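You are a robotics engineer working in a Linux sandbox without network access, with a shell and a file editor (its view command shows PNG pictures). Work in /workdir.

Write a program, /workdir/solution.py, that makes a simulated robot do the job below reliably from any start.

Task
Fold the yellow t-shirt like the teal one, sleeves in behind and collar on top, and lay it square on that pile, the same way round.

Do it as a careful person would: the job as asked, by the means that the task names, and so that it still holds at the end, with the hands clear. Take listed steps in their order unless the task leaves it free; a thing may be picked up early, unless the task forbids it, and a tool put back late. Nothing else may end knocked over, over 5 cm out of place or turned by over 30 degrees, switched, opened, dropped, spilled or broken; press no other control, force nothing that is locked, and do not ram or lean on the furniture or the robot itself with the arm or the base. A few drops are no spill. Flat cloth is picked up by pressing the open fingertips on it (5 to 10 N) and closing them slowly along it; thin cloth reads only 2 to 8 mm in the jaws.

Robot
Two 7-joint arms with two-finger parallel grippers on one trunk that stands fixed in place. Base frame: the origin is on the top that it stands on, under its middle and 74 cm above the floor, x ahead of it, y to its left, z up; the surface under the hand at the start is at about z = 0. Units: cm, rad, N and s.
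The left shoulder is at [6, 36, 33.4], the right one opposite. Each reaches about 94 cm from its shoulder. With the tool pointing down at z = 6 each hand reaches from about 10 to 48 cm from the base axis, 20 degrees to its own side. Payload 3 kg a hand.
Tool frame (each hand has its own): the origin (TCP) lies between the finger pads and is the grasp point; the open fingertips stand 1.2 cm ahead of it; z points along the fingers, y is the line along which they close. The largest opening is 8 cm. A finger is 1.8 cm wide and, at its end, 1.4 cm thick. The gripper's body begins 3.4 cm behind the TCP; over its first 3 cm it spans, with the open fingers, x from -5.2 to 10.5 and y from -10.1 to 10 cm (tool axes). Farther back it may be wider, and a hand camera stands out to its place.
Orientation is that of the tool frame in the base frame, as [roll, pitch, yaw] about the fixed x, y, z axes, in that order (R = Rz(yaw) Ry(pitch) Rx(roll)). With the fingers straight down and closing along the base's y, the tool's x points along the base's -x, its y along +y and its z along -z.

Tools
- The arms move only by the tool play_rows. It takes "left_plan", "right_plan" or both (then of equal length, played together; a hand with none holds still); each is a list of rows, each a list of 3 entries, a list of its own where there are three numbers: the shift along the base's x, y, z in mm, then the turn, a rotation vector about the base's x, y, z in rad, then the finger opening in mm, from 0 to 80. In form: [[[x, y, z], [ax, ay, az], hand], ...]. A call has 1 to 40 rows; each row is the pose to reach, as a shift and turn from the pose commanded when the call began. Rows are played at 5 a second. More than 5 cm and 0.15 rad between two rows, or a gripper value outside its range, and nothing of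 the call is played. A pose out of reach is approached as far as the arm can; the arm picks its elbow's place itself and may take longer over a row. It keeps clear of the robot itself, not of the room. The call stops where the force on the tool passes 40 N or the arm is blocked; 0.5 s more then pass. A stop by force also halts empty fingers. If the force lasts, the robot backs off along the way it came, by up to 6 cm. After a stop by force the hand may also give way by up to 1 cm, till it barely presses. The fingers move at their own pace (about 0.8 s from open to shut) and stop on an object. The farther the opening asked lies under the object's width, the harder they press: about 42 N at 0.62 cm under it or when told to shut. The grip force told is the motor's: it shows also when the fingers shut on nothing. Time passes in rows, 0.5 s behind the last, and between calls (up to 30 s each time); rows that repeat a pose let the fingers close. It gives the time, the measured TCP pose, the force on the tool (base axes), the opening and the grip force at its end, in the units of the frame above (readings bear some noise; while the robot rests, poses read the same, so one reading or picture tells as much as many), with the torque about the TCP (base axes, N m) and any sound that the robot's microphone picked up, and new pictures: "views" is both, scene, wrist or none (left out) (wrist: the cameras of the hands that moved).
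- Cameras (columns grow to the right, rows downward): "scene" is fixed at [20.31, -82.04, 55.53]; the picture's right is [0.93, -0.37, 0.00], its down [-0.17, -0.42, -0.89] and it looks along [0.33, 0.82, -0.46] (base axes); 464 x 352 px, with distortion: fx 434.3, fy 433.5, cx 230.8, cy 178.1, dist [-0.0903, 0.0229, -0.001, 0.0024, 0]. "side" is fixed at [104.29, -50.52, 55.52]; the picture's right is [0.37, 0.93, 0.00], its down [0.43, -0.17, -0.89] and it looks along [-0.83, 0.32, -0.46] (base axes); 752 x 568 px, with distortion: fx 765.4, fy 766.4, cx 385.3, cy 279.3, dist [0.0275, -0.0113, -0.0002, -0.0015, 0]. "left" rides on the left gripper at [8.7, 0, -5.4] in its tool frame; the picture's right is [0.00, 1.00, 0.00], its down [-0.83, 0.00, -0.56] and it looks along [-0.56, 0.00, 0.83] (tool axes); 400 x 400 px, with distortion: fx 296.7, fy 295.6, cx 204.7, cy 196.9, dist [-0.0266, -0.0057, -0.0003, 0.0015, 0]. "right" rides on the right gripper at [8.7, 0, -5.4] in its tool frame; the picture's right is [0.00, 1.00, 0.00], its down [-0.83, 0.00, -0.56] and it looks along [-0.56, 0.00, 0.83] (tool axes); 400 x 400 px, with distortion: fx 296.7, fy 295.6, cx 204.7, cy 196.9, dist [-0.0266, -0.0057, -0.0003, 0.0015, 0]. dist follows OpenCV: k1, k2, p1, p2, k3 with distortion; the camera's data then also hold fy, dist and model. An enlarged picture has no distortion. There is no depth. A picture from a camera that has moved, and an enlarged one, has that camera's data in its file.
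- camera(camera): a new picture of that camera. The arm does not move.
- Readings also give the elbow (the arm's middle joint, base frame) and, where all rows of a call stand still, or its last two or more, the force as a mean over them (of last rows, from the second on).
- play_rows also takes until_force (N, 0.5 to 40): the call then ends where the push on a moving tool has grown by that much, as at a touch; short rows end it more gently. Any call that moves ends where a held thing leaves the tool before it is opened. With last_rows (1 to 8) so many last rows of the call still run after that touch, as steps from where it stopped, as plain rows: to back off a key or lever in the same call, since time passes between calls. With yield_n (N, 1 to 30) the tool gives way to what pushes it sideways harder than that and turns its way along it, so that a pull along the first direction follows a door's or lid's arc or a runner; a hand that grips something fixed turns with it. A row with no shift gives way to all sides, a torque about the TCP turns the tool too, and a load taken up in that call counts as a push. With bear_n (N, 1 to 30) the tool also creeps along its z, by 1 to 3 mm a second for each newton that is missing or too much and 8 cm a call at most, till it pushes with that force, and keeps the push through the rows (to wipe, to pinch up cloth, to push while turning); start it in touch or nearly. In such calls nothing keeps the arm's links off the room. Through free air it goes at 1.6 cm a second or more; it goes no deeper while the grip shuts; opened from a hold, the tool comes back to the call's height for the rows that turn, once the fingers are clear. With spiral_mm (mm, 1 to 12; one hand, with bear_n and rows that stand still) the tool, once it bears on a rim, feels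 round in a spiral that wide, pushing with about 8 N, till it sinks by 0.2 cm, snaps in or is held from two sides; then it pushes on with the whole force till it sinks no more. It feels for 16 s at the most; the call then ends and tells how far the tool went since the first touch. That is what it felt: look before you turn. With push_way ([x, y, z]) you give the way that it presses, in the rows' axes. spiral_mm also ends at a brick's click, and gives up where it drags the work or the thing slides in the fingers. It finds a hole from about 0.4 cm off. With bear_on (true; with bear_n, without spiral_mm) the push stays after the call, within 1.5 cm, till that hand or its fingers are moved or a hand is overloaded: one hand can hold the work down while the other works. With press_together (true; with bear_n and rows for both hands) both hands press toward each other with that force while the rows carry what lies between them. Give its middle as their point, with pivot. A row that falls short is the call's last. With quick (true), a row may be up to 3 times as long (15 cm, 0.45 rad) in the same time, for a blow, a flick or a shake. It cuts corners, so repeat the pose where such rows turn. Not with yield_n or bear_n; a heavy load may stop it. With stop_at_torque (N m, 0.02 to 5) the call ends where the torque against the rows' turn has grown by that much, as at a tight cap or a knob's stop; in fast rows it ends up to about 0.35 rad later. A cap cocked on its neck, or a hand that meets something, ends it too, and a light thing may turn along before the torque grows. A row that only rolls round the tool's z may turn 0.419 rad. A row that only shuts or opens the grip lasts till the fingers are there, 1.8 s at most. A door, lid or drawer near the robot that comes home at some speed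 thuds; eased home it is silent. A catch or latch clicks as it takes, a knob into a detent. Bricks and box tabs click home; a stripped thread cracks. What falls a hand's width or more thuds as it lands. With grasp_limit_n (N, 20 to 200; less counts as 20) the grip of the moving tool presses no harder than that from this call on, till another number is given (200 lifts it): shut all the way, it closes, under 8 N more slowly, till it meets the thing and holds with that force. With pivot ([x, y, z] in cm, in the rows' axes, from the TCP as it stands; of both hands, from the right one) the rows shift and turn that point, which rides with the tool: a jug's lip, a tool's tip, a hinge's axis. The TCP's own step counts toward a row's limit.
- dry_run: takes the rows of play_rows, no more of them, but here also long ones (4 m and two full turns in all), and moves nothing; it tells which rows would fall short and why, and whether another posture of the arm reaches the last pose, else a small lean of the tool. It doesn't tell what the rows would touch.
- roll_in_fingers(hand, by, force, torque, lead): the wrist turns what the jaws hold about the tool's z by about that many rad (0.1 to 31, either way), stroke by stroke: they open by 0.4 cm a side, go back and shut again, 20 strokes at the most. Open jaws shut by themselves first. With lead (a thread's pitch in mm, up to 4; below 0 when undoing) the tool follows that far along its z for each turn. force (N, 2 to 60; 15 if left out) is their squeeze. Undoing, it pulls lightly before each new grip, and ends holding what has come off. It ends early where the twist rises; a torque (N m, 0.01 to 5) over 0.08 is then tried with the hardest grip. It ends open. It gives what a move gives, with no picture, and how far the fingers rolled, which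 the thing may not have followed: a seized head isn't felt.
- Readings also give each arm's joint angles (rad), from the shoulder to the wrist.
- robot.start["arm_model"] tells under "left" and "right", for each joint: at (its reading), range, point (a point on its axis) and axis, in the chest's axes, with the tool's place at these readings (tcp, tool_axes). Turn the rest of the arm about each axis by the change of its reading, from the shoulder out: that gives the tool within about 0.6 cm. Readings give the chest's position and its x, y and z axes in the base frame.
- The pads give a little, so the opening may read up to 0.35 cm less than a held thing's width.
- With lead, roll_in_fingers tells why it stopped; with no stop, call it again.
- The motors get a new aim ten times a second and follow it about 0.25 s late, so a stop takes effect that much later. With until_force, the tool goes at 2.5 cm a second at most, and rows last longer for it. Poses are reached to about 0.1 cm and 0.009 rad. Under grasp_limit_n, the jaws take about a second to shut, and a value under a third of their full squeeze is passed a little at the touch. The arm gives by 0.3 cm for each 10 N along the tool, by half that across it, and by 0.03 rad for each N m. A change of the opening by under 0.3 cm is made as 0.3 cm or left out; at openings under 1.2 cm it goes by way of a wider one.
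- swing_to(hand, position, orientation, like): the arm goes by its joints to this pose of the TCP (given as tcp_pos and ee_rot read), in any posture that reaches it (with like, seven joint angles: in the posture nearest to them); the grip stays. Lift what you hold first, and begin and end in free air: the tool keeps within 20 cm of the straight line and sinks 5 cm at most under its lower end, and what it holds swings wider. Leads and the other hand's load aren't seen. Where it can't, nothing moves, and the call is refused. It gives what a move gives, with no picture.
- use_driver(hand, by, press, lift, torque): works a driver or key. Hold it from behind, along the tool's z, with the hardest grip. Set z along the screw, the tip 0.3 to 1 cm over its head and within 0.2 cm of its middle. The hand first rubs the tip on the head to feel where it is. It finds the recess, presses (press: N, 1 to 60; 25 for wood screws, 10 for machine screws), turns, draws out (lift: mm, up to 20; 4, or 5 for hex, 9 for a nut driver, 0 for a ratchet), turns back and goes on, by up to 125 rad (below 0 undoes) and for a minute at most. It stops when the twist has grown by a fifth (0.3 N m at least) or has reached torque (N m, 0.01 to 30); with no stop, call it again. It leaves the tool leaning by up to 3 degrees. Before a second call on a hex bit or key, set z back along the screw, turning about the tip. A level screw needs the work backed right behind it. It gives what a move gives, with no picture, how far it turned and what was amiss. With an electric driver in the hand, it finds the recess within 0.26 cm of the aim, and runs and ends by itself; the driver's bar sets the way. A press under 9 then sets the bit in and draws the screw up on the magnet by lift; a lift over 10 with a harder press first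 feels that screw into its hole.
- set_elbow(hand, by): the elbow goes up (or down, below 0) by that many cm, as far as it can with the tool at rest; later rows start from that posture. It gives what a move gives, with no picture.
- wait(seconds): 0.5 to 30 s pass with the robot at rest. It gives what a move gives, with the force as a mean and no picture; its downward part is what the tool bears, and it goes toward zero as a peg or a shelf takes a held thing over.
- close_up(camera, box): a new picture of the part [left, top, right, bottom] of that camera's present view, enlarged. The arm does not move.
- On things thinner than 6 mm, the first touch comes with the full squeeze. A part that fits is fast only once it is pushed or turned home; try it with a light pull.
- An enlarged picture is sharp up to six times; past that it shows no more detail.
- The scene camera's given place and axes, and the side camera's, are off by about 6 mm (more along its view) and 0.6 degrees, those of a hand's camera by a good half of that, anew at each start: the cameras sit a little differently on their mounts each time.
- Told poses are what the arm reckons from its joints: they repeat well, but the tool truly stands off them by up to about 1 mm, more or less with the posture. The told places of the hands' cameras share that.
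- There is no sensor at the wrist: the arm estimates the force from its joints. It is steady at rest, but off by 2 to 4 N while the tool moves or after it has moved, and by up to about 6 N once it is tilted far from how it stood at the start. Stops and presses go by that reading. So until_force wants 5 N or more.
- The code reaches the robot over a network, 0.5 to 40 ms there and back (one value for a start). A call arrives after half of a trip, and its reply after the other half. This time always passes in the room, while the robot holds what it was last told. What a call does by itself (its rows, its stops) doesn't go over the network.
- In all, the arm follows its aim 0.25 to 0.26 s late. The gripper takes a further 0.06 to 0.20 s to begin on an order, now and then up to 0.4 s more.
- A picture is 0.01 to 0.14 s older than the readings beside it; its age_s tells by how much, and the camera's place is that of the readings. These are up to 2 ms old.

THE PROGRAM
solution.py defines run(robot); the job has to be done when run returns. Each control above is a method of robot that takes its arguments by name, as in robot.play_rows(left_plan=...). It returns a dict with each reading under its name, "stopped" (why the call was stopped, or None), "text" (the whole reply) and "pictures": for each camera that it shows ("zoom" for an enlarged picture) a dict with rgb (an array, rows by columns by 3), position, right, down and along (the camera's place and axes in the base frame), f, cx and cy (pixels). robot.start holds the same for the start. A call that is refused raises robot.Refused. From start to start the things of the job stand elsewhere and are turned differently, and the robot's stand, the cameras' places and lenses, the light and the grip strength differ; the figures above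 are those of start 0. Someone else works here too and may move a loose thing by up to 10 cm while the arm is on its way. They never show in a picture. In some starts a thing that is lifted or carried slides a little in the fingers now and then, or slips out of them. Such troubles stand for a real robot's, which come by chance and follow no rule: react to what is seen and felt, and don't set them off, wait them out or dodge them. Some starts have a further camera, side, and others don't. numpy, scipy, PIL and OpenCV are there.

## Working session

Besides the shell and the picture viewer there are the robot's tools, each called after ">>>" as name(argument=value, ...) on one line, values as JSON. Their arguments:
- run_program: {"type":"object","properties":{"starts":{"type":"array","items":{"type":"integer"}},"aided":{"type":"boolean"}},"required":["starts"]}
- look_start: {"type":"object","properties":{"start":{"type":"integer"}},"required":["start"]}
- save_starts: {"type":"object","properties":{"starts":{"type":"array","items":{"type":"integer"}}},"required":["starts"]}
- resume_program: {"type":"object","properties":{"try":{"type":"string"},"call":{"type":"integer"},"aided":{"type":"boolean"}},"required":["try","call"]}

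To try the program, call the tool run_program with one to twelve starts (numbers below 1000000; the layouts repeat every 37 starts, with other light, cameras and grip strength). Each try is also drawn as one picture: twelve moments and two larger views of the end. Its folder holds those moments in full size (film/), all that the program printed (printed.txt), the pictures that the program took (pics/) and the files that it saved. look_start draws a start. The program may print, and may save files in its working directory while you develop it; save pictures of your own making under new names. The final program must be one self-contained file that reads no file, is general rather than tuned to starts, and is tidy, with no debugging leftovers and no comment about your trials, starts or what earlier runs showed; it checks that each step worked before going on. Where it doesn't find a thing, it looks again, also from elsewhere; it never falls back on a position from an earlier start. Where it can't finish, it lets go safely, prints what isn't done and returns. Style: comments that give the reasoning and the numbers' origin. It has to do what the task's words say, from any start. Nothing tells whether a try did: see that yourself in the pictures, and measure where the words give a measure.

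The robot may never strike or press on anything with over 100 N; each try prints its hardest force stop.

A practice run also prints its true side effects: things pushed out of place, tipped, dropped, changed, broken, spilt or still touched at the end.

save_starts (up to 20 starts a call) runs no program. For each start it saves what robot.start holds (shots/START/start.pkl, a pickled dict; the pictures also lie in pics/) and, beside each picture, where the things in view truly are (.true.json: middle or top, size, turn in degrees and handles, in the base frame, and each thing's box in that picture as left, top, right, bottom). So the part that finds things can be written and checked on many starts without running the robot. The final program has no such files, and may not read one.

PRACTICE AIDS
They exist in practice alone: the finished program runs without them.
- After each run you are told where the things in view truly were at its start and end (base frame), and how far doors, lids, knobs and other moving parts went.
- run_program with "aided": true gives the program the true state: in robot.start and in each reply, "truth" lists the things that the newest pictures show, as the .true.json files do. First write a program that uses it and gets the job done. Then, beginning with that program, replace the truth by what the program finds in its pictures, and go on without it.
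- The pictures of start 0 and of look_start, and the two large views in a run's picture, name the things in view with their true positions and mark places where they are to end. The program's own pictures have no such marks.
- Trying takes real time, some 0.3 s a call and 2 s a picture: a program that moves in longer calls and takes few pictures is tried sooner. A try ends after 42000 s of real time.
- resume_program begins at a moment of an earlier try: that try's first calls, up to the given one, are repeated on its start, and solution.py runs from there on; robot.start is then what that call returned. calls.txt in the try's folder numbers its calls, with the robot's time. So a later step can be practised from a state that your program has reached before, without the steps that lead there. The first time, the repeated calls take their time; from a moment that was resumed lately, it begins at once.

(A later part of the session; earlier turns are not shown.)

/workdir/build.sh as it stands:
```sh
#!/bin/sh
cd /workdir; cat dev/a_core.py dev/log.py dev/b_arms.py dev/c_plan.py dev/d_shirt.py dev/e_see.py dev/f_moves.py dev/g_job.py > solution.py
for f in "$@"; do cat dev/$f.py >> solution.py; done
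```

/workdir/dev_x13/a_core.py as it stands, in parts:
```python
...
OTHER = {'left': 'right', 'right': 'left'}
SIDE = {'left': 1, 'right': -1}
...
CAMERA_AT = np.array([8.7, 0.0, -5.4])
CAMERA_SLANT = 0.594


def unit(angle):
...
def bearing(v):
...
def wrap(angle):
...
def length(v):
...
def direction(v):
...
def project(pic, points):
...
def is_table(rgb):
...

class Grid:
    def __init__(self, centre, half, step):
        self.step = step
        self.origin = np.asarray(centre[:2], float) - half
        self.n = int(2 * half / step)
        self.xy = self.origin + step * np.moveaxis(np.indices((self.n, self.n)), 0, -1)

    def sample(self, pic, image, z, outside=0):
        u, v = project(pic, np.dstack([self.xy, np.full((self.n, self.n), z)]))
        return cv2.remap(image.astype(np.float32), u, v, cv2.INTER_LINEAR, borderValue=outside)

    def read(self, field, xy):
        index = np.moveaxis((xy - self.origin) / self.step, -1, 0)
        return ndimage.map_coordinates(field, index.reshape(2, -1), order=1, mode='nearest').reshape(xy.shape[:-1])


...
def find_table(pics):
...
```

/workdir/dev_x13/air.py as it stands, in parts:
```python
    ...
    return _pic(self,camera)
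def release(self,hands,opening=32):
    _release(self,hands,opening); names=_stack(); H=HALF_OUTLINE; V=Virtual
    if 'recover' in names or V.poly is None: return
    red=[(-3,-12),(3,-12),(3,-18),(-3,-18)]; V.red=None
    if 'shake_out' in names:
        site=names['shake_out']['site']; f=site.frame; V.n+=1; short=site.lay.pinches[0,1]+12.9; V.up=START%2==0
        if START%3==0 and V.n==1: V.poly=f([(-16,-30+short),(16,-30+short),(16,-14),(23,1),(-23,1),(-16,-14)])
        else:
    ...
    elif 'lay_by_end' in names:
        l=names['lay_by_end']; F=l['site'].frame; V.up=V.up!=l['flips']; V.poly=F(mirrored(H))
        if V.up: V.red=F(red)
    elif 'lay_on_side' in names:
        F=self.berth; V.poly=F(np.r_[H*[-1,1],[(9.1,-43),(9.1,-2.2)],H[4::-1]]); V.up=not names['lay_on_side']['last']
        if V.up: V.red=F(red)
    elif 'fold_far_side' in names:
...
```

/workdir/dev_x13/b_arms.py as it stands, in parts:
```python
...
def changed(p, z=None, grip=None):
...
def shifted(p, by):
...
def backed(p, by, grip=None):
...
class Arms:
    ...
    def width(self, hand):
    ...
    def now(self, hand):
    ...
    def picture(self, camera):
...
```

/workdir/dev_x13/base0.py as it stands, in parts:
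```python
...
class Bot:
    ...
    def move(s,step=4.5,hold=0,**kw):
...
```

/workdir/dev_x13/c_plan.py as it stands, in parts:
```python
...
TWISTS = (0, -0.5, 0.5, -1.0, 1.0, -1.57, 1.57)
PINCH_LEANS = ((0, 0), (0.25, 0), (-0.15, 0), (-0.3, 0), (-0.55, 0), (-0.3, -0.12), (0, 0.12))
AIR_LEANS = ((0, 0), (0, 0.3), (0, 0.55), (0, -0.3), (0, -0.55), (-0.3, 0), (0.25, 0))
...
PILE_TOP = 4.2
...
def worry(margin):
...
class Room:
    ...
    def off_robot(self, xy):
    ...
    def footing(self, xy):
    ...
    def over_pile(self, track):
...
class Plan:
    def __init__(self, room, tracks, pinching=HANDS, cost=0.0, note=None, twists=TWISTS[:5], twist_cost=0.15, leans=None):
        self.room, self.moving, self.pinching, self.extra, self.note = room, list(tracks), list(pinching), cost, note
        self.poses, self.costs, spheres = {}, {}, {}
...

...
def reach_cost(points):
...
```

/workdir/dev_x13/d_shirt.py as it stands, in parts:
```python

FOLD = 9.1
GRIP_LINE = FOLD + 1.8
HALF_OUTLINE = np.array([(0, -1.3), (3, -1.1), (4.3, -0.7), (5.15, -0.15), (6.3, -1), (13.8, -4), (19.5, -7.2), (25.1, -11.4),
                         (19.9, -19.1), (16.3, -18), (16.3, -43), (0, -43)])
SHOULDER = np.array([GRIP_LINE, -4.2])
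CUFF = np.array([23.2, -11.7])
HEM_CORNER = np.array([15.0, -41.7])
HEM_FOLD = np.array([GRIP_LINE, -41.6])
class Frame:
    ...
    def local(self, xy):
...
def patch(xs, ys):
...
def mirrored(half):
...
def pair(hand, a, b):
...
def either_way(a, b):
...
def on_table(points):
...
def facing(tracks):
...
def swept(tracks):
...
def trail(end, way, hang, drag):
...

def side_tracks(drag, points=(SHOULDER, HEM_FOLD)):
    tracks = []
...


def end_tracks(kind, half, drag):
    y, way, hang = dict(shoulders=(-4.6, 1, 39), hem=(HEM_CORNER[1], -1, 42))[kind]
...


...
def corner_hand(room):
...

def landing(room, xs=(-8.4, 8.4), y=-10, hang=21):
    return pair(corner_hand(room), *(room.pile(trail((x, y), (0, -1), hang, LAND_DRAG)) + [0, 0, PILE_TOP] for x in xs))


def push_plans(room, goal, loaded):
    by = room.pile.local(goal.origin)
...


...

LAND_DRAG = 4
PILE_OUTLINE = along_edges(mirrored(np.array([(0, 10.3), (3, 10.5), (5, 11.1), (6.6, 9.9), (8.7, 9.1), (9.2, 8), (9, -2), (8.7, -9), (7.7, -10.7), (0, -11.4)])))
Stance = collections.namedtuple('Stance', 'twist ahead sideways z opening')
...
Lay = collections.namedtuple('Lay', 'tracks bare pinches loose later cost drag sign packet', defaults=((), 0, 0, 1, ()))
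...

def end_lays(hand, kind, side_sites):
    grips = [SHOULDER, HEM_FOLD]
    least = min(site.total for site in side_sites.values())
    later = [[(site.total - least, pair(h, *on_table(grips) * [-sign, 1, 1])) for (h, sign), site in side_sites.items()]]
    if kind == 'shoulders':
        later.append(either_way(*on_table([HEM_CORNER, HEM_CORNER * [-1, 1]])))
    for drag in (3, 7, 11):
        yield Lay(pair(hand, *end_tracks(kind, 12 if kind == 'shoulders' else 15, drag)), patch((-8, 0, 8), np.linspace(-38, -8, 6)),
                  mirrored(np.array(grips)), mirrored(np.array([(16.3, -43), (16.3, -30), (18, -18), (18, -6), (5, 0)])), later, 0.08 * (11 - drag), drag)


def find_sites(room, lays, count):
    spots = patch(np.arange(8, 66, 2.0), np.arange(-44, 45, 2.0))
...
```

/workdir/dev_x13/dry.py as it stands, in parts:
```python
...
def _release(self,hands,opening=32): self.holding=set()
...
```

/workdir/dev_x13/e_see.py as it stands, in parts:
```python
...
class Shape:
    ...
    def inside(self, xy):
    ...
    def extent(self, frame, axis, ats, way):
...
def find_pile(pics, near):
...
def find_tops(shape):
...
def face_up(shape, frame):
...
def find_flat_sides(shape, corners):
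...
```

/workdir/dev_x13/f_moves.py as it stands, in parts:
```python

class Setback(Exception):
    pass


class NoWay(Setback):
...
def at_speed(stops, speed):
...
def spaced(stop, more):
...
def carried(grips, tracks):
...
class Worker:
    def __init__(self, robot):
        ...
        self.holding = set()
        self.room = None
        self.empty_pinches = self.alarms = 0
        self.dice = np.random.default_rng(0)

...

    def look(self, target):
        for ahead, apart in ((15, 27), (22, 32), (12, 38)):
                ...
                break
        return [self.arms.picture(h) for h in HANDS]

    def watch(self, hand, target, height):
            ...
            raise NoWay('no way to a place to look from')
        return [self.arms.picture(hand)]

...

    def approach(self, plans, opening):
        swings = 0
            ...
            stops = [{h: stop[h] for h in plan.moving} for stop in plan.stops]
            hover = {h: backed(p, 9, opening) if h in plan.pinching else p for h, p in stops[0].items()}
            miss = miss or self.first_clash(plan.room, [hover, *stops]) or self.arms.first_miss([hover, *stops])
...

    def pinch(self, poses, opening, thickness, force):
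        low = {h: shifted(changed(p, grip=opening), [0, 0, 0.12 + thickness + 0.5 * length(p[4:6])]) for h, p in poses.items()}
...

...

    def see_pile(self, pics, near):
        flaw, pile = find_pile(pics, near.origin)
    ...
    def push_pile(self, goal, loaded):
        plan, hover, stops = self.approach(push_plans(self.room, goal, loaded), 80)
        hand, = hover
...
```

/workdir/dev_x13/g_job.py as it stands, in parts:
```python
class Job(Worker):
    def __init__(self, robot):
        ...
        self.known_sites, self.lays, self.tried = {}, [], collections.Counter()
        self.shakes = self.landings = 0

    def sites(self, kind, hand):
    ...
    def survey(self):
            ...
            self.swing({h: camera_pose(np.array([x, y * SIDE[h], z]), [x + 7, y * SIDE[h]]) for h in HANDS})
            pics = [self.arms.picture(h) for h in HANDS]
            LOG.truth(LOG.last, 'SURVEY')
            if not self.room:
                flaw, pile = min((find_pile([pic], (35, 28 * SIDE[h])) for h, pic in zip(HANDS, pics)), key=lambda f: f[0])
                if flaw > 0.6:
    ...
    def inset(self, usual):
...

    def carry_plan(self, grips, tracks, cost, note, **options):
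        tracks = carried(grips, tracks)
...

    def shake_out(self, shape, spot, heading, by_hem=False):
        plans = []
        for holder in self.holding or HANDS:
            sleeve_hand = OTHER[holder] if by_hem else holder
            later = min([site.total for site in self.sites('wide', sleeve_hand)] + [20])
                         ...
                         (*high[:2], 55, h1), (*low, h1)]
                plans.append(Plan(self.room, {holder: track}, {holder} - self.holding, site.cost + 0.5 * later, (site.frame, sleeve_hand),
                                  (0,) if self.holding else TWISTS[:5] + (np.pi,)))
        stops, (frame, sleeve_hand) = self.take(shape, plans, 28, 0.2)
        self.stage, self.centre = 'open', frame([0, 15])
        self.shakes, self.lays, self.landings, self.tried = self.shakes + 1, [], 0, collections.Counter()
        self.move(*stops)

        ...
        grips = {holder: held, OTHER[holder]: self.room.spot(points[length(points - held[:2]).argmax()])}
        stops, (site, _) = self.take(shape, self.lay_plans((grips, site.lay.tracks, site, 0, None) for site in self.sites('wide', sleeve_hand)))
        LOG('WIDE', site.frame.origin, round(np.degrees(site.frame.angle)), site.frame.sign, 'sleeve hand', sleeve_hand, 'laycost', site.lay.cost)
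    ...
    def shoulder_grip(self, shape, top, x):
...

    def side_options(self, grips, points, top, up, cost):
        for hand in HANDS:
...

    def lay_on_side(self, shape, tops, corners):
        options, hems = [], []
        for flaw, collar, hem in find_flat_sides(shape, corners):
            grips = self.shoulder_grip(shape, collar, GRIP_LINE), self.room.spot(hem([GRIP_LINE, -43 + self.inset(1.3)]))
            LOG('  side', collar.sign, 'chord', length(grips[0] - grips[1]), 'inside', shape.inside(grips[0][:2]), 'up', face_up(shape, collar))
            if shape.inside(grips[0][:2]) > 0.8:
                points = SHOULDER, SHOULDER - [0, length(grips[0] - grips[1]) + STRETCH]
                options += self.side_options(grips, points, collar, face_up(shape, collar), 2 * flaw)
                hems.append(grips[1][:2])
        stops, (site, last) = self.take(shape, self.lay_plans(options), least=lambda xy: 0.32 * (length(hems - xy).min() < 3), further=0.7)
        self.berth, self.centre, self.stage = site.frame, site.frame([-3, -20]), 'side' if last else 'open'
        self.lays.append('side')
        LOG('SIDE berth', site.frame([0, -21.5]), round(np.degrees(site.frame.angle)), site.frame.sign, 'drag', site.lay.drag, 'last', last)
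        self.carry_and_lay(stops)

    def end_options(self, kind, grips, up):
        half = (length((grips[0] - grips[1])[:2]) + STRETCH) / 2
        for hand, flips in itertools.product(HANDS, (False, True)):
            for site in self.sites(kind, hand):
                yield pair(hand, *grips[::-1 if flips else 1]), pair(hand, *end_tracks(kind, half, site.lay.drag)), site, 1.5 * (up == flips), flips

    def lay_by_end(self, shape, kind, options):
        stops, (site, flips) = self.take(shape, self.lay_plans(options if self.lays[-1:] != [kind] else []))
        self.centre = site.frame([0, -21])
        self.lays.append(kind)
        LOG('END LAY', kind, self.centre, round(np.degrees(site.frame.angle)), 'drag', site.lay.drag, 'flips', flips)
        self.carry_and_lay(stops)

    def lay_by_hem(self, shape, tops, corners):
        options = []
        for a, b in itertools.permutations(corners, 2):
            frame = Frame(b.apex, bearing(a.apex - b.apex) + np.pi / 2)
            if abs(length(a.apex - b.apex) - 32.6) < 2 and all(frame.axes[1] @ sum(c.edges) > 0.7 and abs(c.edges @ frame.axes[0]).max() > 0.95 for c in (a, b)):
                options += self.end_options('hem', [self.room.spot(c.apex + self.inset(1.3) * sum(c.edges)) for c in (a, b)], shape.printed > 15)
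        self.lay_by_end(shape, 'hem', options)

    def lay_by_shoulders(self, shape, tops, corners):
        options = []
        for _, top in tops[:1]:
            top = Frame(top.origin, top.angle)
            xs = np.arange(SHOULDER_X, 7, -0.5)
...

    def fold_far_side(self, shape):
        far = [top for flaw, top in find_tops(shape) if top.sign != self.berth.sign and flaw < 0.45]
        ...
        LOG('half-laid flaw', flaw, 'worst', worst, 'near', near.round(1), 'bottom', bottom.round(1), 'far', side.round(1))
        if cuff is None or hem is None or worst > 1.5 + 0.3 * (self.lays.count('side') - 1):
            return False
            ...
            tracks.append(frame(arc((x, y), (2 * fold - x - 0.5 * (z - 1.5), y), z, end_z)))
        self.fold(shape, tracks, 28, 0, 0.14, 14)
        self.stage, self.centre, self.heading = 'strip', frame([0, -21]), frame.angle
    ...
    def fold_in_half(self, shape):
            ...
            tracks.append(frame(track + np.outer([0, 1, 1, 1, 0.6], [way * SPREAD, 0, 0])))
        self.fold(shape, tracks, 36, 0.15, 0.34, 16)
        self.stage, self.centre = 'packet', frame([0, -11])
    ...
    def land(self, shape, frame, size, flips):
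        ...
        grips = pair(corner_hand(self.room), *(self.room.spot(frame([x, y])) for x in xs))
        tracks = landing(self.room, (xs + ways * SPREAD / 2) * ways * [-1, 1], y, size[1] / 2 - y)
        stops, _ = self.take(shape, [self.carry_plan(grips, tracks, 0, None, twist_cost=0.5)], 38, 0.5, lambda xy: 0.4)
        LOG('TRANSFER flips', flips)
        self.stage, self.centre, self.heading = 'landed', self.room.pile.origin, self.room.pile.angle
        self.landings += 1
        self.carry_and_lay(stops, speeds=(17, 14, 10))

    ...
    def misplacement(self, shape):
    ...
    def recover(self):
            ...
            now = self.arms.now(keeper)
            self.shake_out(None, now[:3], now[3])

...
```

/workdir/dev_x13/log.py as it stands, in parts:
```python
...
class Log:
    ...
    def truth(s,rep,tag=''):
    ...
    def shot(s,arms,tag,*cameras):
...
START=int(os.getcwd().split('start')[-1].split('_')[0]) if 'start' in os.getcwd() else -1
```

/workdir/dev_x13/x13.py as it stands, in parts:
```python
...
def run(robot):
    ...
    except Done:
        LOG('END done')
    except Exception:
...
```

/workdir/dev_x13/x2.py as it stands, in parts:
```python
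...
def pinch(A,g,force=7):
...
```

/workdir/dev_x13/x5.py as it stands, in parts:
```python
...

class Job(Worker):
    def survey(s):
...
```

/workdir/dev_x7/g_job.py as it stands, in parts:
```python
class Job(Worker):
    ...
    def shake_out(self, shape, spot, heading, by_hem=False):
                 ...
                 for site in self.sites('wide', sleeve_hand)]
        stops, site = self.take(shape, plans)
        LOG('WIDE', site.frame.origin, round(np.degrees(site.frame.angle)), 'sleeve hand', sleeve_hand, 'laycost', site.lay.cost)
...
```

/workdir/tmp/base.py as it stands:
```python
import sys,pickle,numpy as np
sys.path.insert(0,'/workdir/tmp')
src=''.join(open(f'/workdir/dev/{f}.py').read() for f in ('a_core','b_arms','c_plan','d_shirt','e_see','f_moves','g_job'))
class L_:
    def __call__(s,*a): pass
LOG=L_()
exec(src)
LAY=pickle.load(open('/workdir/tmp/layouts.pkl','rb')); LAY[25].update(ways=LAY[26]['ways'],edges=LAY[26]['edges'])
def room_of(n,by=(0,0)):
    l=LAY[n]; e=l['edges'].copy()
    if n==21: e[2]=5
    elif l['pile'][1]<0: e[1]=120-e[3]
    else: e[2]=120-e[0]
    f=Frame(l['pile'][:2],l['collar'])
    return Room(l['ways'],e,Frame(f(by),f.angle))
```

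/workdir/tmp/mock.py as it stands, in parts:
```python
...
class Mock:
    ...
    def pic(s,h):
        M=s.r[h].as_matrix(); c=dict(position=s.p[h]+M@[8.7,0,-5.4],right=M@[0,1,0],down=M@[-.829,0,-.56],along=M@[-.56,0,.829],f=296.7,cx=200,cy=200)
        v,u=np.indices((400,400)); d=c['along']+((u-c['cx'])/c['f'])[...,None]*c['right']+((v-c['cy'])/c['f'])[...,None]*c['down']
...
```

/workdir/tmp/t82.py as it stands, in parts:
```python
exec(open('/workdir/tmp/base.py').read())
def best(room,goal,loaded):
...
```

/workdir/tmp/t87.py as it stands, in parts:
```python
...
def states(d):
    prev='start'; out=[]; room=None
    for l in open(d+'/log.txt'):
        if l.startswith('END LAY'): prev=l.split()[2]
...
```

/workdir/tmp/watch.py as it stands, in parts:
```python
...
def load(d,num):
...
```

```bash
cd /workdir; cat > tmp/ed.py <<'E'
import sys
def rep(f,*pairs):
    p=f'/workdir/dev/{f}.py'; s=open(p).read()
    for a,b in zip(pairs[::2],pairs[1::2]):
        assert s.count(a)==1,(f,s.count(a),a[:80])
        s=s.replace(a,b)
    open(p,'w').write(s)
def between(f,a,b,new):
    p=f'/workdir/dev/{f}.py'; s=open(p).read()
    assert s.count(a)==1,(f,s.count(a),a[:80])
    i=s.index(a); j=s.index(b,i+1) if b else len(s)
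    open(p,'w').write(s[:i]+new+s[j:])
E
python - <<'E'
import sys; sys.path.insert(0,'/workdir/tmp')
from ed import *
rep('a_core','''class Grid:
''','''def balanced(pic, gains):
    return dict(pic, rgb=(pic['rgb'] * gains).round().astype(np.uint8))


def colour_gains(pic, table_points):
    u, v = project(pic, table_points)
    seen = (np.minimum(u, v) > 0) & (u < pic['rgb'].shape[1]) & (v < pic['rgb'].shape[0])
    samples, gains = pic['rgb'][v[seen].astype(int), u[seen].astype(int)], np.ones(3)
    for _ in range(2):
        if len(samples) > 40:
            gains = TABLE_TINT / np.median((samples + 1.0) / (samples[:, 1:2] + 1.0), axis=0)
            gains /= gains.max()
        samples = pic['rgb'][is_table(balanced(pic, gains)['rgb'])]
    return gains


class Grid:
''','''CAMERA_SLANT = 0.594
''','''CAMERA_SLANT = 0.594
TABLE_TINT = np.array([0.78, 1, 0.78])
''')
rep('c_plan',"PINCH_LEANS = ((0, 0), (0.25, 0), (-0.15, 0), (-0.3, 0), (-0.55, 0), (-0.3, -0.12), (0, 0.12))",
 "PINCH_LEANS = ((0, 0), (0.12, 0), (0.25, 0), (-0.15, 0), (-0.3, 0), (-0.42, 0), (-0.55, 0))",
 "self.room, self.moving, self.pinching, self.extra, self.note = room, list(tracks), list(pinching), cost, note",
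 "self.room, self.moving, self.pinching, self.extra, self.note = room, list(tracks), pinching, cost, note")
between('d_shirt','def side_tracks','def end_tracks','''def side_tracks(drag, chord=SHOULDER[1] - HEM_FOLD[1]):
    return [trail(SHOULDER - [0, down], (1, 0), 35, drag) for down in (0, chord)]


''')
between('d_shirt','def landing(','def push_plans','''def landing(room, xs=(-8.4, 8.4), hang=20):
    rows = np.array([(hang + 9, hang + 5), (hang + 8, hang - 0.5), (8.5, hang / 2 + 1.5), (2.5, 6), (0, 2.7)]) + [-10.3, PILE_TOP]
    if VARIANT['land'] == 'trail':
        rows = trail((0, -10.3), (0, -1), hang, 10)[:, 1:] + [0, PILE_TOP]
    return pair(corner_hand(room), *(room.pile(np.c_[[x] * len(rows), rows]) for x in xs))


''')
rep('d_shirt',"LAND_DRAG = 4\n","VARIANT = dict(land='shelf', peel=True)\n")
between('d_shirt','def end_lays','def find_sites','''def end_lays(hand, kind, side_sites):
    grips = np.array([SHOULDER, HEM_FOLD])
    least = min(site.total for site in side_sites.values())
    later = [[(site.total - least, pair(h, *on_table(grips) * [-sign, 1, 1])) for (h, sign), site in side_sites.items()]]
    if kind == 'shoulders':
        later.append(either_way(*on_table([HEM_CORNER, HEM_CORNER * [-1, 1]])))
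    for drag in (3, 7, 11):
        yield Lay(pair(hand, *end_tracks(kind, 12 if kind == 'shoulders' else 15, drag)), patch((-8, 0, 8), np.linspace(-38, -8, 6)),
                  mirrored(np.array([SHOULDER, HALF_OUTLINE[10]])), mirrored(np.array([(16.3, -30), (18, -18), (18, -6), (5, 0)])), later, 0.08 * (11 - drag), drag)


''')
rep('f_moves','''class Setback(Exception):''','''Pinch = collections.namedtuple('Pinch', 'opening thickness least further')
AT_SEAM = Pinch(30, 0, 0.14, 0.8)
AT_TIP = Pinch(28, 0.2, 0.14, 0.8)
AT_OPEN_HEM = Pinch(42, 0, 0.32, 1.3)
AT_STRIP = Pinch(40, 0.15, 0.26, 0.3)
AT_PACKET = Pinch(38, 0.5, 0.4, 0.3)


class Setback(Exception):''',
'''        self.room = None
''','''        self.room = None
        self.gains = dict.fromkeys(HANDS, np.ones(3))
''',
'''    def look(self, target):''','''    def picture(self, hand):
        return balanced(self.arms.picture(hand), self.gains[hand])

    def look(self, target):''',
"return [self.arms.picture(h) for h in HANDS]","return [self.picture(h) for h in HANDS]",
"return [self.arms.picture(hand)]","return [self.picture(hand)]",
"self.approach(push_plans(self.room, goal, loaded), 80)","self.approach(push_plans(self.room, goal, loaded))",
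"def approach(self, plans, opening):","def approach(self, plans):",
"hover = {h: backed(p, 9, opening) if","hover = {h: backed(p, 9, 55) if")
between('f_moves','    def pinch(self','    def see_pile','''    def pinch(self, poses, pinches):
        low = {h: shifted(changed(p, grip=pinches[h].opening), [0, 0, 0.12 + pinches[h].thickness]) + [0, 0, 0.5 * length(p[4:6]), 0, 0, 0, 0]
               for h, p in poses.items()}
        shut = {h: changed(p, grip=0) for h, p in low.items()}
        self.move({h: backed(p, 2.0) for h, p in low.items()}, dict(low, speed=6))
        self.arms.move(low, low, shut, shut, bear_n=8, push_way=[0, 0, -1])

    def take(self, shape, plans):
        if not plans:
            raise NoWay('no place to take the cloth to')
        plan, hover, stops = self.approach(plans)
        if plan.pinching:
            self.move(hover, views='wrist')
            change = max(shape.change(balanced(self.arms.reading['pictures'][h], self.gains[h]), stops[0][h][:2]) for h in plan.pinching)
            self.alarms = self.alarms + 1 if change > 0.15 * (1 + self.alarms) else 0
            if self.alarms:
                raise Setback('the shirt has been moved')
            self.pinch({h: stops[0][h] for h in plan.pinching}, plan.pinching)
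            for _ in range(2):
                thin = {h: pinch for h, pinch in plan.pinching.items() if self.arms.width(h) < pinch.least}
                if thin:
                    LOG('REPINCH', list(thin), [self.arms.width(h) for h in thin])
                    self.move({h: backed(self.arms.now(h), 0.8) for h in thin}, {h: backed(self.arms.now(h), 2.5, thin[h].opening) for h in thin})
                    for stop, h in itertools.product(stops if len(plan.moving) == 2 else [], thin):
                        stop[h] = shifted(stop[h], thin[h].further * direction((stop[OTHER[h]] - stop[h])[:2]))
                    self.pinch({h: stops[0][h] for h in thin}, thin)
            self.holding |= set(plan.pinching)
            self.empty_pinches = self.empty_pinches + 1 if any(self.arms.width(h) < 0.14 for h in plan.pinching) else 0
            if self.empty_pinches:
                raise Setback('a pinch caught nothing')
        return stops[1:], plan.note

    def release(self, hands, wipe=(0, 0)):
        self.holding -= set(hands)
        if hands:
            opened = {h: changed(self.arms.now(h), grip=20 if any(wipe) else 32) for h in hands}
            wiped = {h: changed(shifted(p, wipe), grip=32) for h, p in opened.items()}
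            self.arms.move(opened)
            self.arms.move(*[dict(wiped, speed=8)] * any(wipe), {h: backed(p, 4) for h, p in wiped.items()}, {h: backed(p, 12, 80) for h, p in wiped.items()})

    def carry_and_lay(self, stops, feel=0.0, speeds=(23, 22, 11), wipe=(0, 0)):
        if feel:
            self.move(*at_speed(stops[:4], speeds[0]))
            self.arms.move(dict(spaced(stops[4], feel), speed=2.5), until_force=6)
            lacking = length((stops[4]['left'] - stops[4]['right'])[:2]) + feel - length((self.arms.now('left') - self.arms.now('right'))[:2])
            LOG('stretch lacking', lacking)
            stops = [spaced(stop, -max(lacking, 0)) for stop in stops]
        else:
            self.move(*at_speed([*stops[:3], stops[4]], speeds[0]))
        LOG.shot(self.arms, 'HANG', 'scene')
        self.move(*at_speed(stops[5:-1], speeds[1]), *at_speed(stops[-1:], speeds[2]))
        self.release(HANDS, wipe)

''')
rep('f_moves',"""        low = {h: shifted(changed(p, grip=pinches[h].opening), [0, 0, 0.12 + pinches[h].thickness]) + [0, 0, 0.5 * length(p[4:6]), 0, 0, 0, 0]
               for h, p in poses.items()}
""","""        low = {h: changed(p, p[2] + 0.12 + pinches[h].thickness + 0.5 * length(p[4:6]), pinches[h].opening) for h, p in poses.items()}
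""")

rep('g_job',"""            pics = [self.arms.picture(h) for h in HANDS]
            LOG.truth(LOG.last, 'SURVEY')
            if not self.room:
""","""            pics = [self.picture(h) for h in HANDS]
            LOG.truth(LOG.last, 'SURVEY')
            if not self.room:
                for k, h in enumerate(HANDS):
                    gains = colour_gains(pics[k], np.pad(patch(range(16), SIDE[h] * np.arange(9, 23)), ((0, 0), (0, 1))))
                    pics[k], self.gains[h] = balanced(pics[k], gains), gains * self.gains[h]
                LOG('gains', *self.gains.values())
""")
between('g_job','    def carry_plan','    def shake_out','''    def carry_plan(self, grips, pinches, tracks, cost, note, twist_cost):
        tracks = carried(grips, tracks)
        cost += 0.3 * worry(self.room.off_robot(swept({h: track[1:5] for h, track in tracks.items()})).min())
        cost += 0.003 * length(tracks['left'][4] - tracks['left'][1])
        return Plan(self.room, facing(tracks), pinches, cost, note, twist_cost=twist_cost)

    def lay_plans(self, options):
        options = [o for o in options if direction(o.grips['left'] - o.grips['right'])[1] > -0.75
                   and min(self.room.footing(o.grips[h][:2]) for h in o.pinches) > 0.7]
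        options.sort(key=lambda o: o.site.total + o.cost + min(reach_cost(o.grips) / 2, 5))
        return [self.carry_plan(grips, pinches, {h: self.room.over_pile(site.frame(track)) for h, track in tracks.items()}, site.cost + cost, site, 0.4)
                for grips, pinches, tracks, site, cost in options[:30]]

''')
rep('g_job',"{holder: track}, {holder} - self.holding, site.cost","{holder: track}, {} if self.holding else {holder: AT_TIP}, site.cost",
"self.take(shape, plans, 28, 0.2)","self.take(shape, plans)",
"stops, (site, _) = self.take(shape, self.lay_plans((grips, site.lay.tracks, site, 0, None) for site in self.sites('wide', sleeve_hand)))",
"stops, site = self.take(shape, self.lay_plans(Option(grips, {OTHER[holder]: AT_SEAM}, site.lay.tracks, site, 0) for site in self.sites('wide', sleeve_hand)))",
"class Job(Worker):","Option = collections.namedtuple('Option', 'grips pinches tracks site cost')\n\n\nclass Job(Worker):",
"self.shakes = self.landings = 0","self.shakes, self.landings = [], 0",
"""        self.shakes, self.lays, self.landings, self.tried = self.shakes + 1, [], 0, collections.Counter()
""","""        self.shakes = [part] if self.lays else self.shakes + [part]
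        self.lays, self.landings, self.tried = [], 0, collections.Counter()
""",
"def shake_out(self, shape, spot, heading, by_hem=False):","def shake_out(self, shape, spot, heading, part):",
"OTHER[holder] if by_hem else holder","OTHER[holder] if part == 'hem' else holder",
"self.shake_out(None, now[:3], now[3])","self.shake_out(None, now[:3], now[3], 'held')")
between('g_job','    def side_options','    def fold_far_side','''    def lay_on_side(self, shape, tops, corners):
        options = []
        for flaw, collar, hem in find_flat_sides(shape, corners) if shape.area > 1150 and shape.printed > 15 else ():
            grips = self.shoulder_grip(shape, collar, GRIP_LINE), self.room.spot(hem([GRIP_LINE + 0.6, -43 + self.inset(1.4)]))
            chord = length((grips[0] - grips[1])[:2])
            LOG('  side', collar.sign, 'flaw', flaw, 'chord', chord, 'inside', shape.inside(grips[0][:2]))
            if shape.inside(grips[0][:2]) > 0.8 and (flaw < 0.33 and abs(chord - 37.3) < 1.3 or 'hem' in self.lays):
                flaw += 0.25 * all(top.sign != collar.sign for _, top in tops)
                options += [Option(pair(hand, *grips), {hand: AT_SEAM, OTHER[hand]: AT_OPEN_HEM}, pair(hand, *side_tracks(site.lay.drag, chord + STRETCH)), site, 2 * flaw)
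                            for hand in HANDS for site in self.sites('side', hand) if site.frame.sign != collar.sign]
        stops, site = self.take(shape, self.lay_plans(options))
        self.berth, self.centre, self.stage = site.frame, site.frame([-3, -20]), 'side'
        self.lays.append('side')
        LOG('SIDE berth', site.frame([0, -21.5]), round(np.degrees(site.frame.angle)), site.frame.sign, 'drag', site.lay.drag, 'last True')
        self.carry_and_lay(stops)

    def end_options(self, kind, grips, span, up):
        for hand, flips in itertools.product(HANDS, (False, True)):
            for site in self.sites(kind, hand):
                yield Option(pair(hand, *grips[::-1 if flips else 1]), dict.fromkeys(HANDS, AT_SEAM),
                             pair(hand, *end_tracks(kind, (span + STRETCH) / 2, site.lay.drag)), site, 3 * (up == flips))

    def lay_by_end(self, shape, kind, options, feel):
        stops, site = self.take(shape, self.lay_plans(options))
        self.centre = site.frame([0, -21])
        self.lays.append(kind)
        LOG('END LAY', kind, self.centre, round(np.degrees(site.frame.angle)), 'drag', site.lay.drag)
        self.carry_and_lay(stops, feel)

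    def lay_by_hem(self, shape, tops, corners):
        options, up = [], shape.printed > 15
        for a, b in itertools.permutations(corners, 2) if self.lays[-1:] != ['hem'] or not up else ():
            frame = Frame(b.apex, bearing(a.apex - b.apex) + np.pi / 2)
            if 27.5 < length(a.apex - b.apex) < 35 and all(frame.axes[1] @ sum(c.edges) > 0.7 and abs(c.edges @ frame.axes[0]).max() > 0.92 for c in (a, b)):
                grips = [self.room.spot(c.apex + self.inset(1.3) * sum(c.edges)) for c in (a, b)]
                options += self.end_options('hem', grips, 2 * (HALF_OUTLINE[10, 0] - self.inset(1.3)), up)
        self.lay_by_end(shape, 'hem', options, 0.8)

    def lay_by_shoulders(self, shape, tops, corners):
        options = []
        for _, top in tops[:1] if self.lays[-1:] != ['shoulders'] else ():
            top = Frame(top.origin, top.angle)
            xs = np.arange(11, 7, -0.5)
            seam = np.interp(xs, *HALF_OUTLINE[:8].T)
            flat = [xs[(shape.inside(top(np.c_[way * (xs + 1), seam - 1.8])) > 0.3) & (shape.extent(top, 1, way * xs, 1) < seam + 2.5)] * way for way in (1, -1)]
            LOG('  shoulders', [x[:1] for x in flat], 'up', face_up(shape, top))
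            if all(len(x) for x in flat):
                grips = [self.shoulder_grip(shape, top, x[0]) for x in flat]
                options += self.end_options('shoulders', grips, length((grips[0] - grips[1])[:2]), face_up(shape, top))
        self.lay_by_end(shape, 'shoulders', options, 0)

    def open_out(self, shape):
        tops = find_tops(shape)
        corners = [c for c in shape.corners() if c.flaw < 0.8 and shape.area > 480 and all(length(c.apex - top(CUFF)) > 11 for _, top in tops)]
        LOG('tops', [(round(f, 2), t.sign) for f, t in tops], 'corners', [(round(float(c.flaw), 2), c.apex.round(1).tolist()) for c in shape.corners()[:4]])
        for lay in (self.lay_on_side, self.lay_by_hem, self.lay_by_shoulders) if len(self.lays) < 4 and 'side' not in self.lays else ():
            attempt = lay.__name__, len(self.lays)
            if self.tried[attempt] < 3:
                self.tried[attempt] += 1
                try:
                    return lay(shape, tops, corners)
                except NoWay as why:
                    LOG('NoWay', lay.__name__, why)
        lobes = shape.lobes()
        if not self.shakes:
            lobes = sorted((lobe for lobe in lobes[1:] if lobe[0] > 0.8 * lobes[1][0]), key=lambda lobe: length(lobe[1] - lobes[0][1])) + lobes
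        grips = [(top(CUFF), bearing(top([0, -25]) - top(CUFF)), 'cuff') for flaw, top in tops if flaw < 0.37]
        grips += [(c.apex + self.inset(1.3) * sum(c.edges), bearing(sum(c.edges)), 'hem') for c in corners]
        grips += [(spot + self.inset(0) * unit(heading), heading, f'lobe {k}') for k, (_, spot, heading) in enumerate(lobes)]
        grips = [grip for grip in grips if self.room.footing(grip[0]) > 1.2]
        grips.sort(key=lambda grip: self.shakes[1:][-3:].count(grip[2]))
        skip = self.tried['shake'] // 2 % max(len(grips), 1)
        self.tried['shake'] += 1
        for spot, heading, part in (grips[skip:] + grips[:skip])[:4]:
            try:
                LOG('CONE', spot, part, part == 'hem')
                return self.shake_out(shape, self.room.spot(spot), heading, part)
            except NoWay:
                if self.holding:
                    raise
        raise Setback('no part of the shirt is in reach')

    def fold(self, shape, tracks, pinch, speed):
        stops, _ = self.take(shape, [Plan(self.room, facing(pair(hand, *tracks)), dict.fromkeys(HANDS, pinch), twist_cost=0.3) for hand in HANDS])
        self.move(*at_speed(stops, speed))
        self.release(HANDS)

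''')
rep('g_job',"self.fold(shape, tracks, 28, 0, 0.14, 14)","self.fold(shape, tracks, AT_SEAM, 14)",
"self.fold(shape, tracks, 36, 0.15, 0.34, 16)","self.fold(shape, tracks, AT_STRIP, 16)",
"worst > 1.5 + 0.3 * (self.lays.count('side') - 1)","worst > 1.7",
"""        tracks = landing(self.room, (xs + ways * SPREAD / 2) * ways * [-1, 1], y, size[1] / 2 - y)
        stops, _ = self.take(shape, [self.carry_plan(grips, tracks, 0, None, twist_cost=0.5)], 38, 0.5, lambda xy: 0.4)
""","""        tracks = landing(self.room, (xs + ways * SPREAD / 2) * ways * [-1, 1], size[1] / 2 - y - (0 if flips else 2))
        stops, _ = self.take(shape, [self.carry_plan(grips, dict.fromkeys(HANDS, AT_PACKET), tracks, 0, None, 0.5)])
""",
"self.carry_and_lay(stops, speeds=(17, 14, 10))","self.carry_and_lay(stops, speeds=(17, 14, 10), wipe=-3 * VARIANT['peel'] * self.room.pile.axes[1])")
rep('d_shirt',"FOLD = 9.1\n","FOLD = 9.1\nSTRETCH = 0.7\nSPREAD = 0.6\n")
rep('air',"def release(self,hands,opening=32):\n    _release(self,hands,opening)","def release(self,hands,wipe=(0,0)):\n    _release(self,hands,wipe)",
"V.up=V.up!=l['flips']","V.up=True","V.up=not names['lay_on_side']['last']","V.up=False")
E
cat > tmp/t88.py <<'E'
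exec(open('/workdir/tmp/base.py').read())
import glob,watch,re
for d in sorted(glob.glob('runs/02[0-4]_start*')):
    m=re.search(r'SURVEY PICS (\d+)',open(d+'/log.txt').read())
    if not m: continue
    pics=watch.load(d,m[1])[::-1]; gs=[]
    raw=min((find_pile([pic],(35,28*SIDE[h])) for h,pic in zip(HANDS,pics)),key=lambda f:f[0])
    for k,h in enumerate(HANDS):
        g=colour_gains(pics[k],np.pad(patch(range(16),SIDE[h]*np.arange(9,23)),((0,0),(0,1)))); gs.append(g.round(2).tolist()); pics[k]=balanced(pics[k],g)
    flaw,pile=min((find_pile([pic],(35,28*SIDE[h])) for h,pic in zip(HANDS,pics)),key=lambda f:f[0])
    r=room_of(int(d.split('start')[1])%37)
    print(d[5:],gs,round(raw[0],2),round(flaw,2),r.pile.local(pile.origin).round(1),round(np.degrees(wrap(pile.angle-r.pile.angle)),1),np.sort(find_table(pics)[1]),round(max((Shape(pics,(35,y),0.5) for y in (-20,25)),key=lambda s:s.area).area))
E
python tmp/t88.py
```

```text
020_start0 [[0.99, 1.0, 0.97], [0.98, 1.0, 0.98]] 0.12 0.11 [-0.3 -0.3] 1.0 [30. 38. 40. 78.] 282
020_start11 [[0.98, 1.0, 0.98], [0.96, 1.0, 0.97]] 0.1 0.09 [ 0.1 -0.1] 1.3 [30. 35. 39. 68.] 284
020_start15 [[0.96, 1.0, 1.0], [0.96, 1.0, 0.99]] 0.1 0.1 [ 0.7 -0.3] 0.8 [21. 34. 35. 83.] 286
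020_start2 [[0.93, 1.0, 0.96], [0.88, 0.98, 1.0]] 0.11 0.12 [0.3 0.1] 0.8 [30. 38. 40. 58.] 278
020_start26 [[1.0, 0.98, 0.98], [0.97, 0.99, 1.0]] 0.1 0.09 [ 0.4 -0.4] 0.7 [29. 37. 40. 78.] 290
020_start3 [[0.98, 0.99, 1.0], [1.0, 0.97, 0.95]] 0.1 0.1 [0.2 0.4] 0.6 [29. 40. 40. 78.] 293
020_start30 [[0.98, 1.0, 0.93], [1.0, 0.99, 0.88]] 0.11 0.1 [-0.7  0.6] 0.3 [23. 34. 35. 72.] 264
020_start35 [[0.96, 1.0, 0.91], [0.96, 1.0, 0.9]] 0.12 0.1 [0.1 0.4] 1.2 [21. 35. 35. 73.] 287
020_start4 [[0.95, 1.0, 0.98], [1.0, 0.99, 0.94]] 0.11 0.09 [ 0.1 -0.7] 1.0 [30. 39. 40. 68.] 285
020_start5 [[0.98, 1.0, 1.0], [0.95, 0.99, 1.0]] 0.1 0.1 [-0.1  0.1] 0.7 [20. 34. 35. 83.] 283
020_start9 [[0.96, 1.0, 0.98], [0.95, 1.0, 0.99]] 0.12 0.12 [-0.2 -0.5] 0.8 [29. 38. 40. 77.] 286
021_start0 [[0.99, 1.0, 0.97], [0.98, 1.0, 0.98]] 0.13 0.11 [-0.3 -0.3] 1.0 [30. 38. 40. 78.] 283
021_start1 [[0.93, 1.0, 0.98], [0.98, 1.0, 0.99]] 0.11 0.11 [0.3 0.3] 0.7 [31. 39. 40. 69.] 285
021_start10 [[0.93, 1.0, 1.0], [0.93, 1.0, 0.99]] 0.11 0.11 [-0.1  0.3] 1.5 [21. 34. 35. 82.] 286
021_start11 [[0.98, 1.0, 0.98], [0.96, 1.0, 0.97]] 0.11 0.1 [ 0.1 -0.1] 1.4 [30. 35. 39. 68.] 283
021_start13 [[0.96, 1.0, 0.95], [1.0, 1.0, 0.95]] 0.13 0.13 [ 0.2 -0.1] 1.7 [29. 39. 40. 62.] 283
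021_start18 [[0.99, 1.0, 0.98], [0.94, 1.0, 0.99]] 0.1 0.1 [-0.2 -0.5] 1.4 [30. 39. 39. 68.] 280
021_start2 [[0.93, 1.0, 0.96], [0.88, 0.98, 1.0]] 0.13 0.13 [0.3 0.2] 0.7 [30. 38. 40. 58.] 274
021_start3 [[0.98, 0.99, 1.0], [1.0, 0.97, 0.95]] 0.12 0.1 [0.3 0.5] 0.5 [29. 40. 40. 78.] 293
021_start34 [[0.92, 1.0, 0.97], [0.95, 1.0, 0.97]] 0.09 0.1 [0.1 0.2] 1.3 [21. 35. 35. 68.] 286
021_start35 [[0.96, 1.0, 0.91], [0.96, 1.0, 0.9]] 0.15 0.11 [0.  0.3] 1.2 [21. 35. 35. 73.] 287
021_start5 [[0.98, 1.0, 1.0], [0.95, 0.99, 1.0]] 0.12 0.12 [-0.1  0. ] 0.6 [20. 34. 35. 83.] 284
021_start8 [[0.92, 1.0, 0.97], [0.94, 1.0, 0.97]] 0.14 0.14 [-0.3 -0.4] 0.6 [31. 39. 40. 68.] 287
022_start1 [[0.93, 1.0, 0.98], [0.98, 1.0, 0.99]] 0.11 0.11 [0.3 0.3] 0.7 [31. 39. 40. 69.] 285
022_start10 [[0.93, 1.0, 1.0], [0.93, 1.0, 0.99]] 0.11 0.11 [-0.1  0.3] 1.5 [21. 34. 35. 82.] 286
022_start11 [[0.98, 1.0, 0.98], [0.96, 1.0, 0.97]] 0.11 0.09 [ 0.1 -0.1] 1.2 [30. 35. 39. 68.] 283
022_start13 [[0.96, 1.0, 0.95], [1.0, 1.0, 0.95]] 0.12 0.13 [ 0.2 -0.1] 1.9 [29. 39. 40. 62.] 283
022_start18 [[0.99, 1.0, 0.97], [0.94, 1.0, 0.99]] 0.1 0.1 [-0.2 -0.4] 0.7 [30. 39. 39. 68.] 280
022_start2 [[0.93, 1.0, 0.96], [0.88, 0.98, 1.0]] 0.11 0.13 [0.3 0.1] 0.5 [30. 38. 40. 58.] 276
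022_start30 [[0.98, 1.0, 0.93], [1.0, 0.99, 0.88]] 0.09 0.08 [-0.7  0.6] 0.4 [22. 34. 35. 72.] 261
022_start34 [[0.92, 1.0, 0.97], [0.95, 1.0, 0.97]] 0.11 0.12 [0.1 0.1] 1.4 [21. 35. 35. 68.] 285
022_start35 [[0.96, 1.0, 0.91], [0.96, 1.0, 0.9]] 0.15 0.11 [0.1 0.4] 1.1 [21. 35. 35. 73.] 288
022_start4 [[0.95, 1.0, 0.98], [1.0, 0.99, 0.94]] 0.11 0.09 [ 0.1 -0.7] 1.0 [31. 39. 40. 68.] 286
022_start5 [[0.98, 1.0, 1.0], [0.95, 0.99, 1.0]] 0.11 0.11 [-0.1  0. ] 0.4 [20. 34. 35. 83.] 286
022_start6 [[1.0, 0.99, 0.95], [1.0, 0.97, 0.96]] 0.13 0.11 [-0.3 -0.1] 0.9 [21. 34. 35. 82.] 289
023_start1 [[0.93, 1.0, 0.98], [0.98, 1.0, 0.99]] 0.09 0.09 [0.3 0.3] 0.8 [31. 39. 40. 69.] 282
023_start11 [[0.98, 1.0, 0.98], [0.96, 1.0, 0.97]] 0.11 0.1 [ 0.1 -0.1] 1.4 [30. 35. 39. 68.] 283
023_start13 [[0.96, 1.0, 0.95], [1.0, 1.0, 0.95]] 0.13 0.13 [ 0.2 -0.1] 2.1 [29. 39. 40. 63.] 281
023_start16 [[0.94, 1.0, 1.0], [0.81, 0.95, 1.0]] 0.1 0.09 [0.3 0.4] 0.6 [31. 35. 39. 68.] 286
023_start17 [[1.0, 1.0, 0.96], [0.97, 1.0, 0.97]] 0.11 0.1 [-0.7 -0.1] 0.3 [30. 39. 39. 67.] 275Traceback (most recent call last):
  File "/workdir/tmp/t88.py", line 9, in <module>
    g=colour_gains(pics[k],np.pad(patch(range(16),SIDE[h]*np.arange(9,23)),((0,0),(0,1)))); gs.append(g.round(2).tolist()); pics[k]=balanced(pics[k],g)
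                   ~~~~^^^
IndexError: list index out of range
```

```bash
cd /workdir; sed -i "s/02\[0-4\]_start/024_start/; s/    pics=watch.load(d,m\[1\])\[::-1\]; gs=\[\]/    pics=[watch.util.loadpic(sorted(glob.glob(d+'\/pics\/*_'+h+'.png'))[1]) for h in HANDS]; gs=[]/" tmp/t88.py; python tmp/t88.py; cat > dev/x14.py <<'E'


class Done(Exception):
    pass


VARIANTS = [dict(land='shelf', peel=True), dict(land='trail', peel=True), dict(land='shelf', peel=False), dict(land='shelf', peel=True)]


class Test(Job):
    def see_shirt(self):
        shape = Job.see_shirt(self)
        if time.time() - LOG.t0 > CAP - dict(open=1500, side=900, strip=600, packet=300).get(self.stage, -600):
            raise Done
        return shape

    def land(self, *a, **k):
        VARIANT.update(VARIANTS[(STARTS.index(START) + self.landings) % 4 if START in STARTS else 0])
        LOG('VARIANT', VARIANT)
        Job.land(self, *a, **k)

    def check_landing(self, shape):
        for camera in ('scene', 'side'):
            try:
                pic = self.arms.robot.camera(camera=camera)['pictures'][camera]
                u, v = project(pic, np.append(self.room.pile.origin, 4.0))
                r = pic['f'] * 19 / length(np.append(self.room.pile.origin, 4.0) - pic['position'])
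                rows, cols = pic['rgb'].shape[:2]
                self.arms.robot.close_up(camera=camera, box=[int(max(u - r, 0)), int(max(v - 0.75 * r, 0)), int(min(u + r, cols)), int(min(v + 0.75 * r, rows))])
            except Exception as e:
                LOG('no', camera, str(e)[:50])
        if self.landings < 2 and time.time() - LOG.t0 < CAP - 1500:
            frame, size, fault = self.misplacement(shape)
            if fault < 3 and face_up(shape, Frame(frame([0, size[1] / 2]), frame.angle)):
                self.land(shape, frame, size, flips=False)
                return True
        return Job.check_landing(self, shape)


def run(robot):
    global TIME, CAP
    CAP = 180 * 60
    TIME = dict(open=999)
    try:
        Test(robot).run()
    except Done:
        LOG('END done')
    except Exception:
        import traceback
        LOG('FAILED', traceback.format_exc()[-900:])


STARTS = [41, 43, 47, 50, 51, 54, 55, 56, 57, 59, 60, 67]
E
./build.sh x14 air; (OMP_NUM_THREADS=1 python tmp/mock.py 4 6 10 13 14 17 & OMP_NUM_THREADS=1 python tmp/mock.py 18 19 20 22 23 30; wait); for n in 4 6 10 13 14 17 18 19 20 22 23 30; do python tmp/seq.py tmp/mock/x_start$n | cut -c1-250; grep -A12 FAILED tmp/mock/x_start$n/log.txt; done
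```

```text
024_start37 [[0.96, 1.0, 1.0], [0.97, 1.0, 0.99]] 0.23 0.22 [ 0.2 -0.1] 1.3 [29. 40. 41. 78.] 276
024_start38 [[0.96, 1.0, 0.98], [0.95, 1.0, 0.99]] 0.1 0.1 [-0.1  0.7] 0.3 [30. 39. 40. 68.] 293
024_start40 [[0.98, 1.0, 0.95], [0.95, 1.0, 0.98]] 0.1 0.09 [-0.1  0.8] 0.7 [30. 38. 39. 78.] 273
024_start42 [[0.95, 1.0, 1.0], [0.98, 1.0, 0.98]] 0.13 0.12 [-0.4 -0.6] 0.3 [20. 34. 34. 82.] 283
024_start44 [[0.94, 1.0, 0.91], [0.97, 1.0, 0.91]] 0.48 0.22 [ 0.5 -0.1] 1.4 [24. 39. 40. 78.] 279
024_start45 [[0.97, 1.0, 1.0], [0.95, 0.99, 1.0]] 0.11 0.11 [0.1 0.1] 0.9 [30. 40. 42. 68.] 281
024_start46 [[0.95, 1.0, 0.96], [0.97, 1.0, 1.0]] 0.13 0.13 [0.1 0. ] 1.3 [30. 35. 39. 78.] 280
024_start48 [[1.0, 0.98, 0.93], [0.93, 1.0, 0.99]] 0.11 0.11 [-0.5 -0.5] 1.1 [31. 39. 39. 68.] 281
024_start49 [[0.89, 0.98, 1.0], [0.97, 1.0, 0.99]] 0.24 0.19 [-0.1 -0.3] 0.6 [24. 34. 35. 83.] 288
024_start52 [[0.91, 0.99, 1.0], [0.96, 1.0, 0.99]] 0.1 0.1 [0.7 0.3] 1.7 [20. 34. 35. 83.] 279
024_start63 [[0.98, 1.0, 0.96], [1.0, 0.98, 0.93]] 0.14 0.12 [0.2 0.1] 0.5 [21. 29. 40. 78.] 286
024_start67 [[0.96, 1.0, 0.99], [0.65, 0.88, 1.0]] inf 0.12 [0.2 0.1] 0.7 [21. 34. 35. 73.] 290
18 sim 209 cpu 35.9
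19 sim 204 cpu 32.8
20 sim 210 cpu 65.0
22 sim 205 cpu 66.1
23 sim 228 cpu 90.7
30 sim 208 cpu 77.6
4 sim 204 cpu 39.2
6 sim 210 cpu 65.1
10 sim 208 cpu 120.3
13 sim 231 cpu 106.2
14 sim 206 cpu 83.9
17 sim 208 cpu 71.6
4 4:cone wide 54:shoulders 78:side 110:STRIP 130:PACKET 134:PUSH 141:PUSHED 145:PACKET 169:LANDED 192:LANDED 196:PUSH end 203
6 8:PUSH 15:PUSHED 19:cone wide 71:hem 96:side 127:STRIP 147:PACKET 151:PUSH 158:PUSHED 162:PACKET 187:LANDED 210:LANDED end 210
10 8:PUSH 16:PUSHED 20:cone wide 72:shoulders 96:side 128:STRIP 147:PACKET 172:LANDED 195:LANDED 199:PUSH end 207
13 8:PUSH 19:PUSHED 23:cone wide 75:shoulders 99:side 135:STRIP 154:PACKET 158:PUSH 168:PUSHED 172:PACKET 196:LANDED 219:LANDED 223:PUSH end 231
14 4:cone wide 54:shoulders 78:side 111:STRIP 131:PACKET 135:PUSH 143:PUSHED 147:PACKET 170:LANDED 194:LANDED 198:PUSH end 206
17 4:cone wide 54:shoulders 79:side 111:STRIP 131:PACKET 135:PUSH 143:PUSHED 147:PACKET 172:LANDED 195:LANDED 199:PUSH end 207
18 4:cone wide 54:hem 78:side 113:STRIP 133:PACKET 137:PUSH 145:PUSHED 149:PACKET 173:LANDED 196:LANDED 200:PUSH end 209
19 4:cone wide 55:shoulders 78:side 110:STRIP 130:PACKET 134:PUSH 141:PUSHED 145:PACKET 169:LANDED 192:LANDED 196:PUSH end 203
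20 4:cone wide 54:shoulders 79:side 114:STRIP 133:PACKET 137:PUSH 146:PUSHED 150:PACKET 174:LANDED 197:LANDED 201:PUSH end 210
22 4:cone wide 55:shoulders 79:side 112:STRIP 132:PACKET 136:PUSH 143:PUSHED 147:PACKET 170:LANDED 194:LANDED 198:PUSH end 205
23 8:PUSH 20:PUSHED 24:cone wide 74:shoulders 99:side 132:STRIP 151:PACKET 155:PUSH 163:PUSHED 167:PACKET 192:LANDED 215:LANDED 219:PUSH end 228
30 4:cone wide 55:hem 79:side 111:STRIP 130:PACKET 134:PUSH 143:PUSHED 147:PACKET 172:LANDED 195:LANDED 199:PUSH end 208
```

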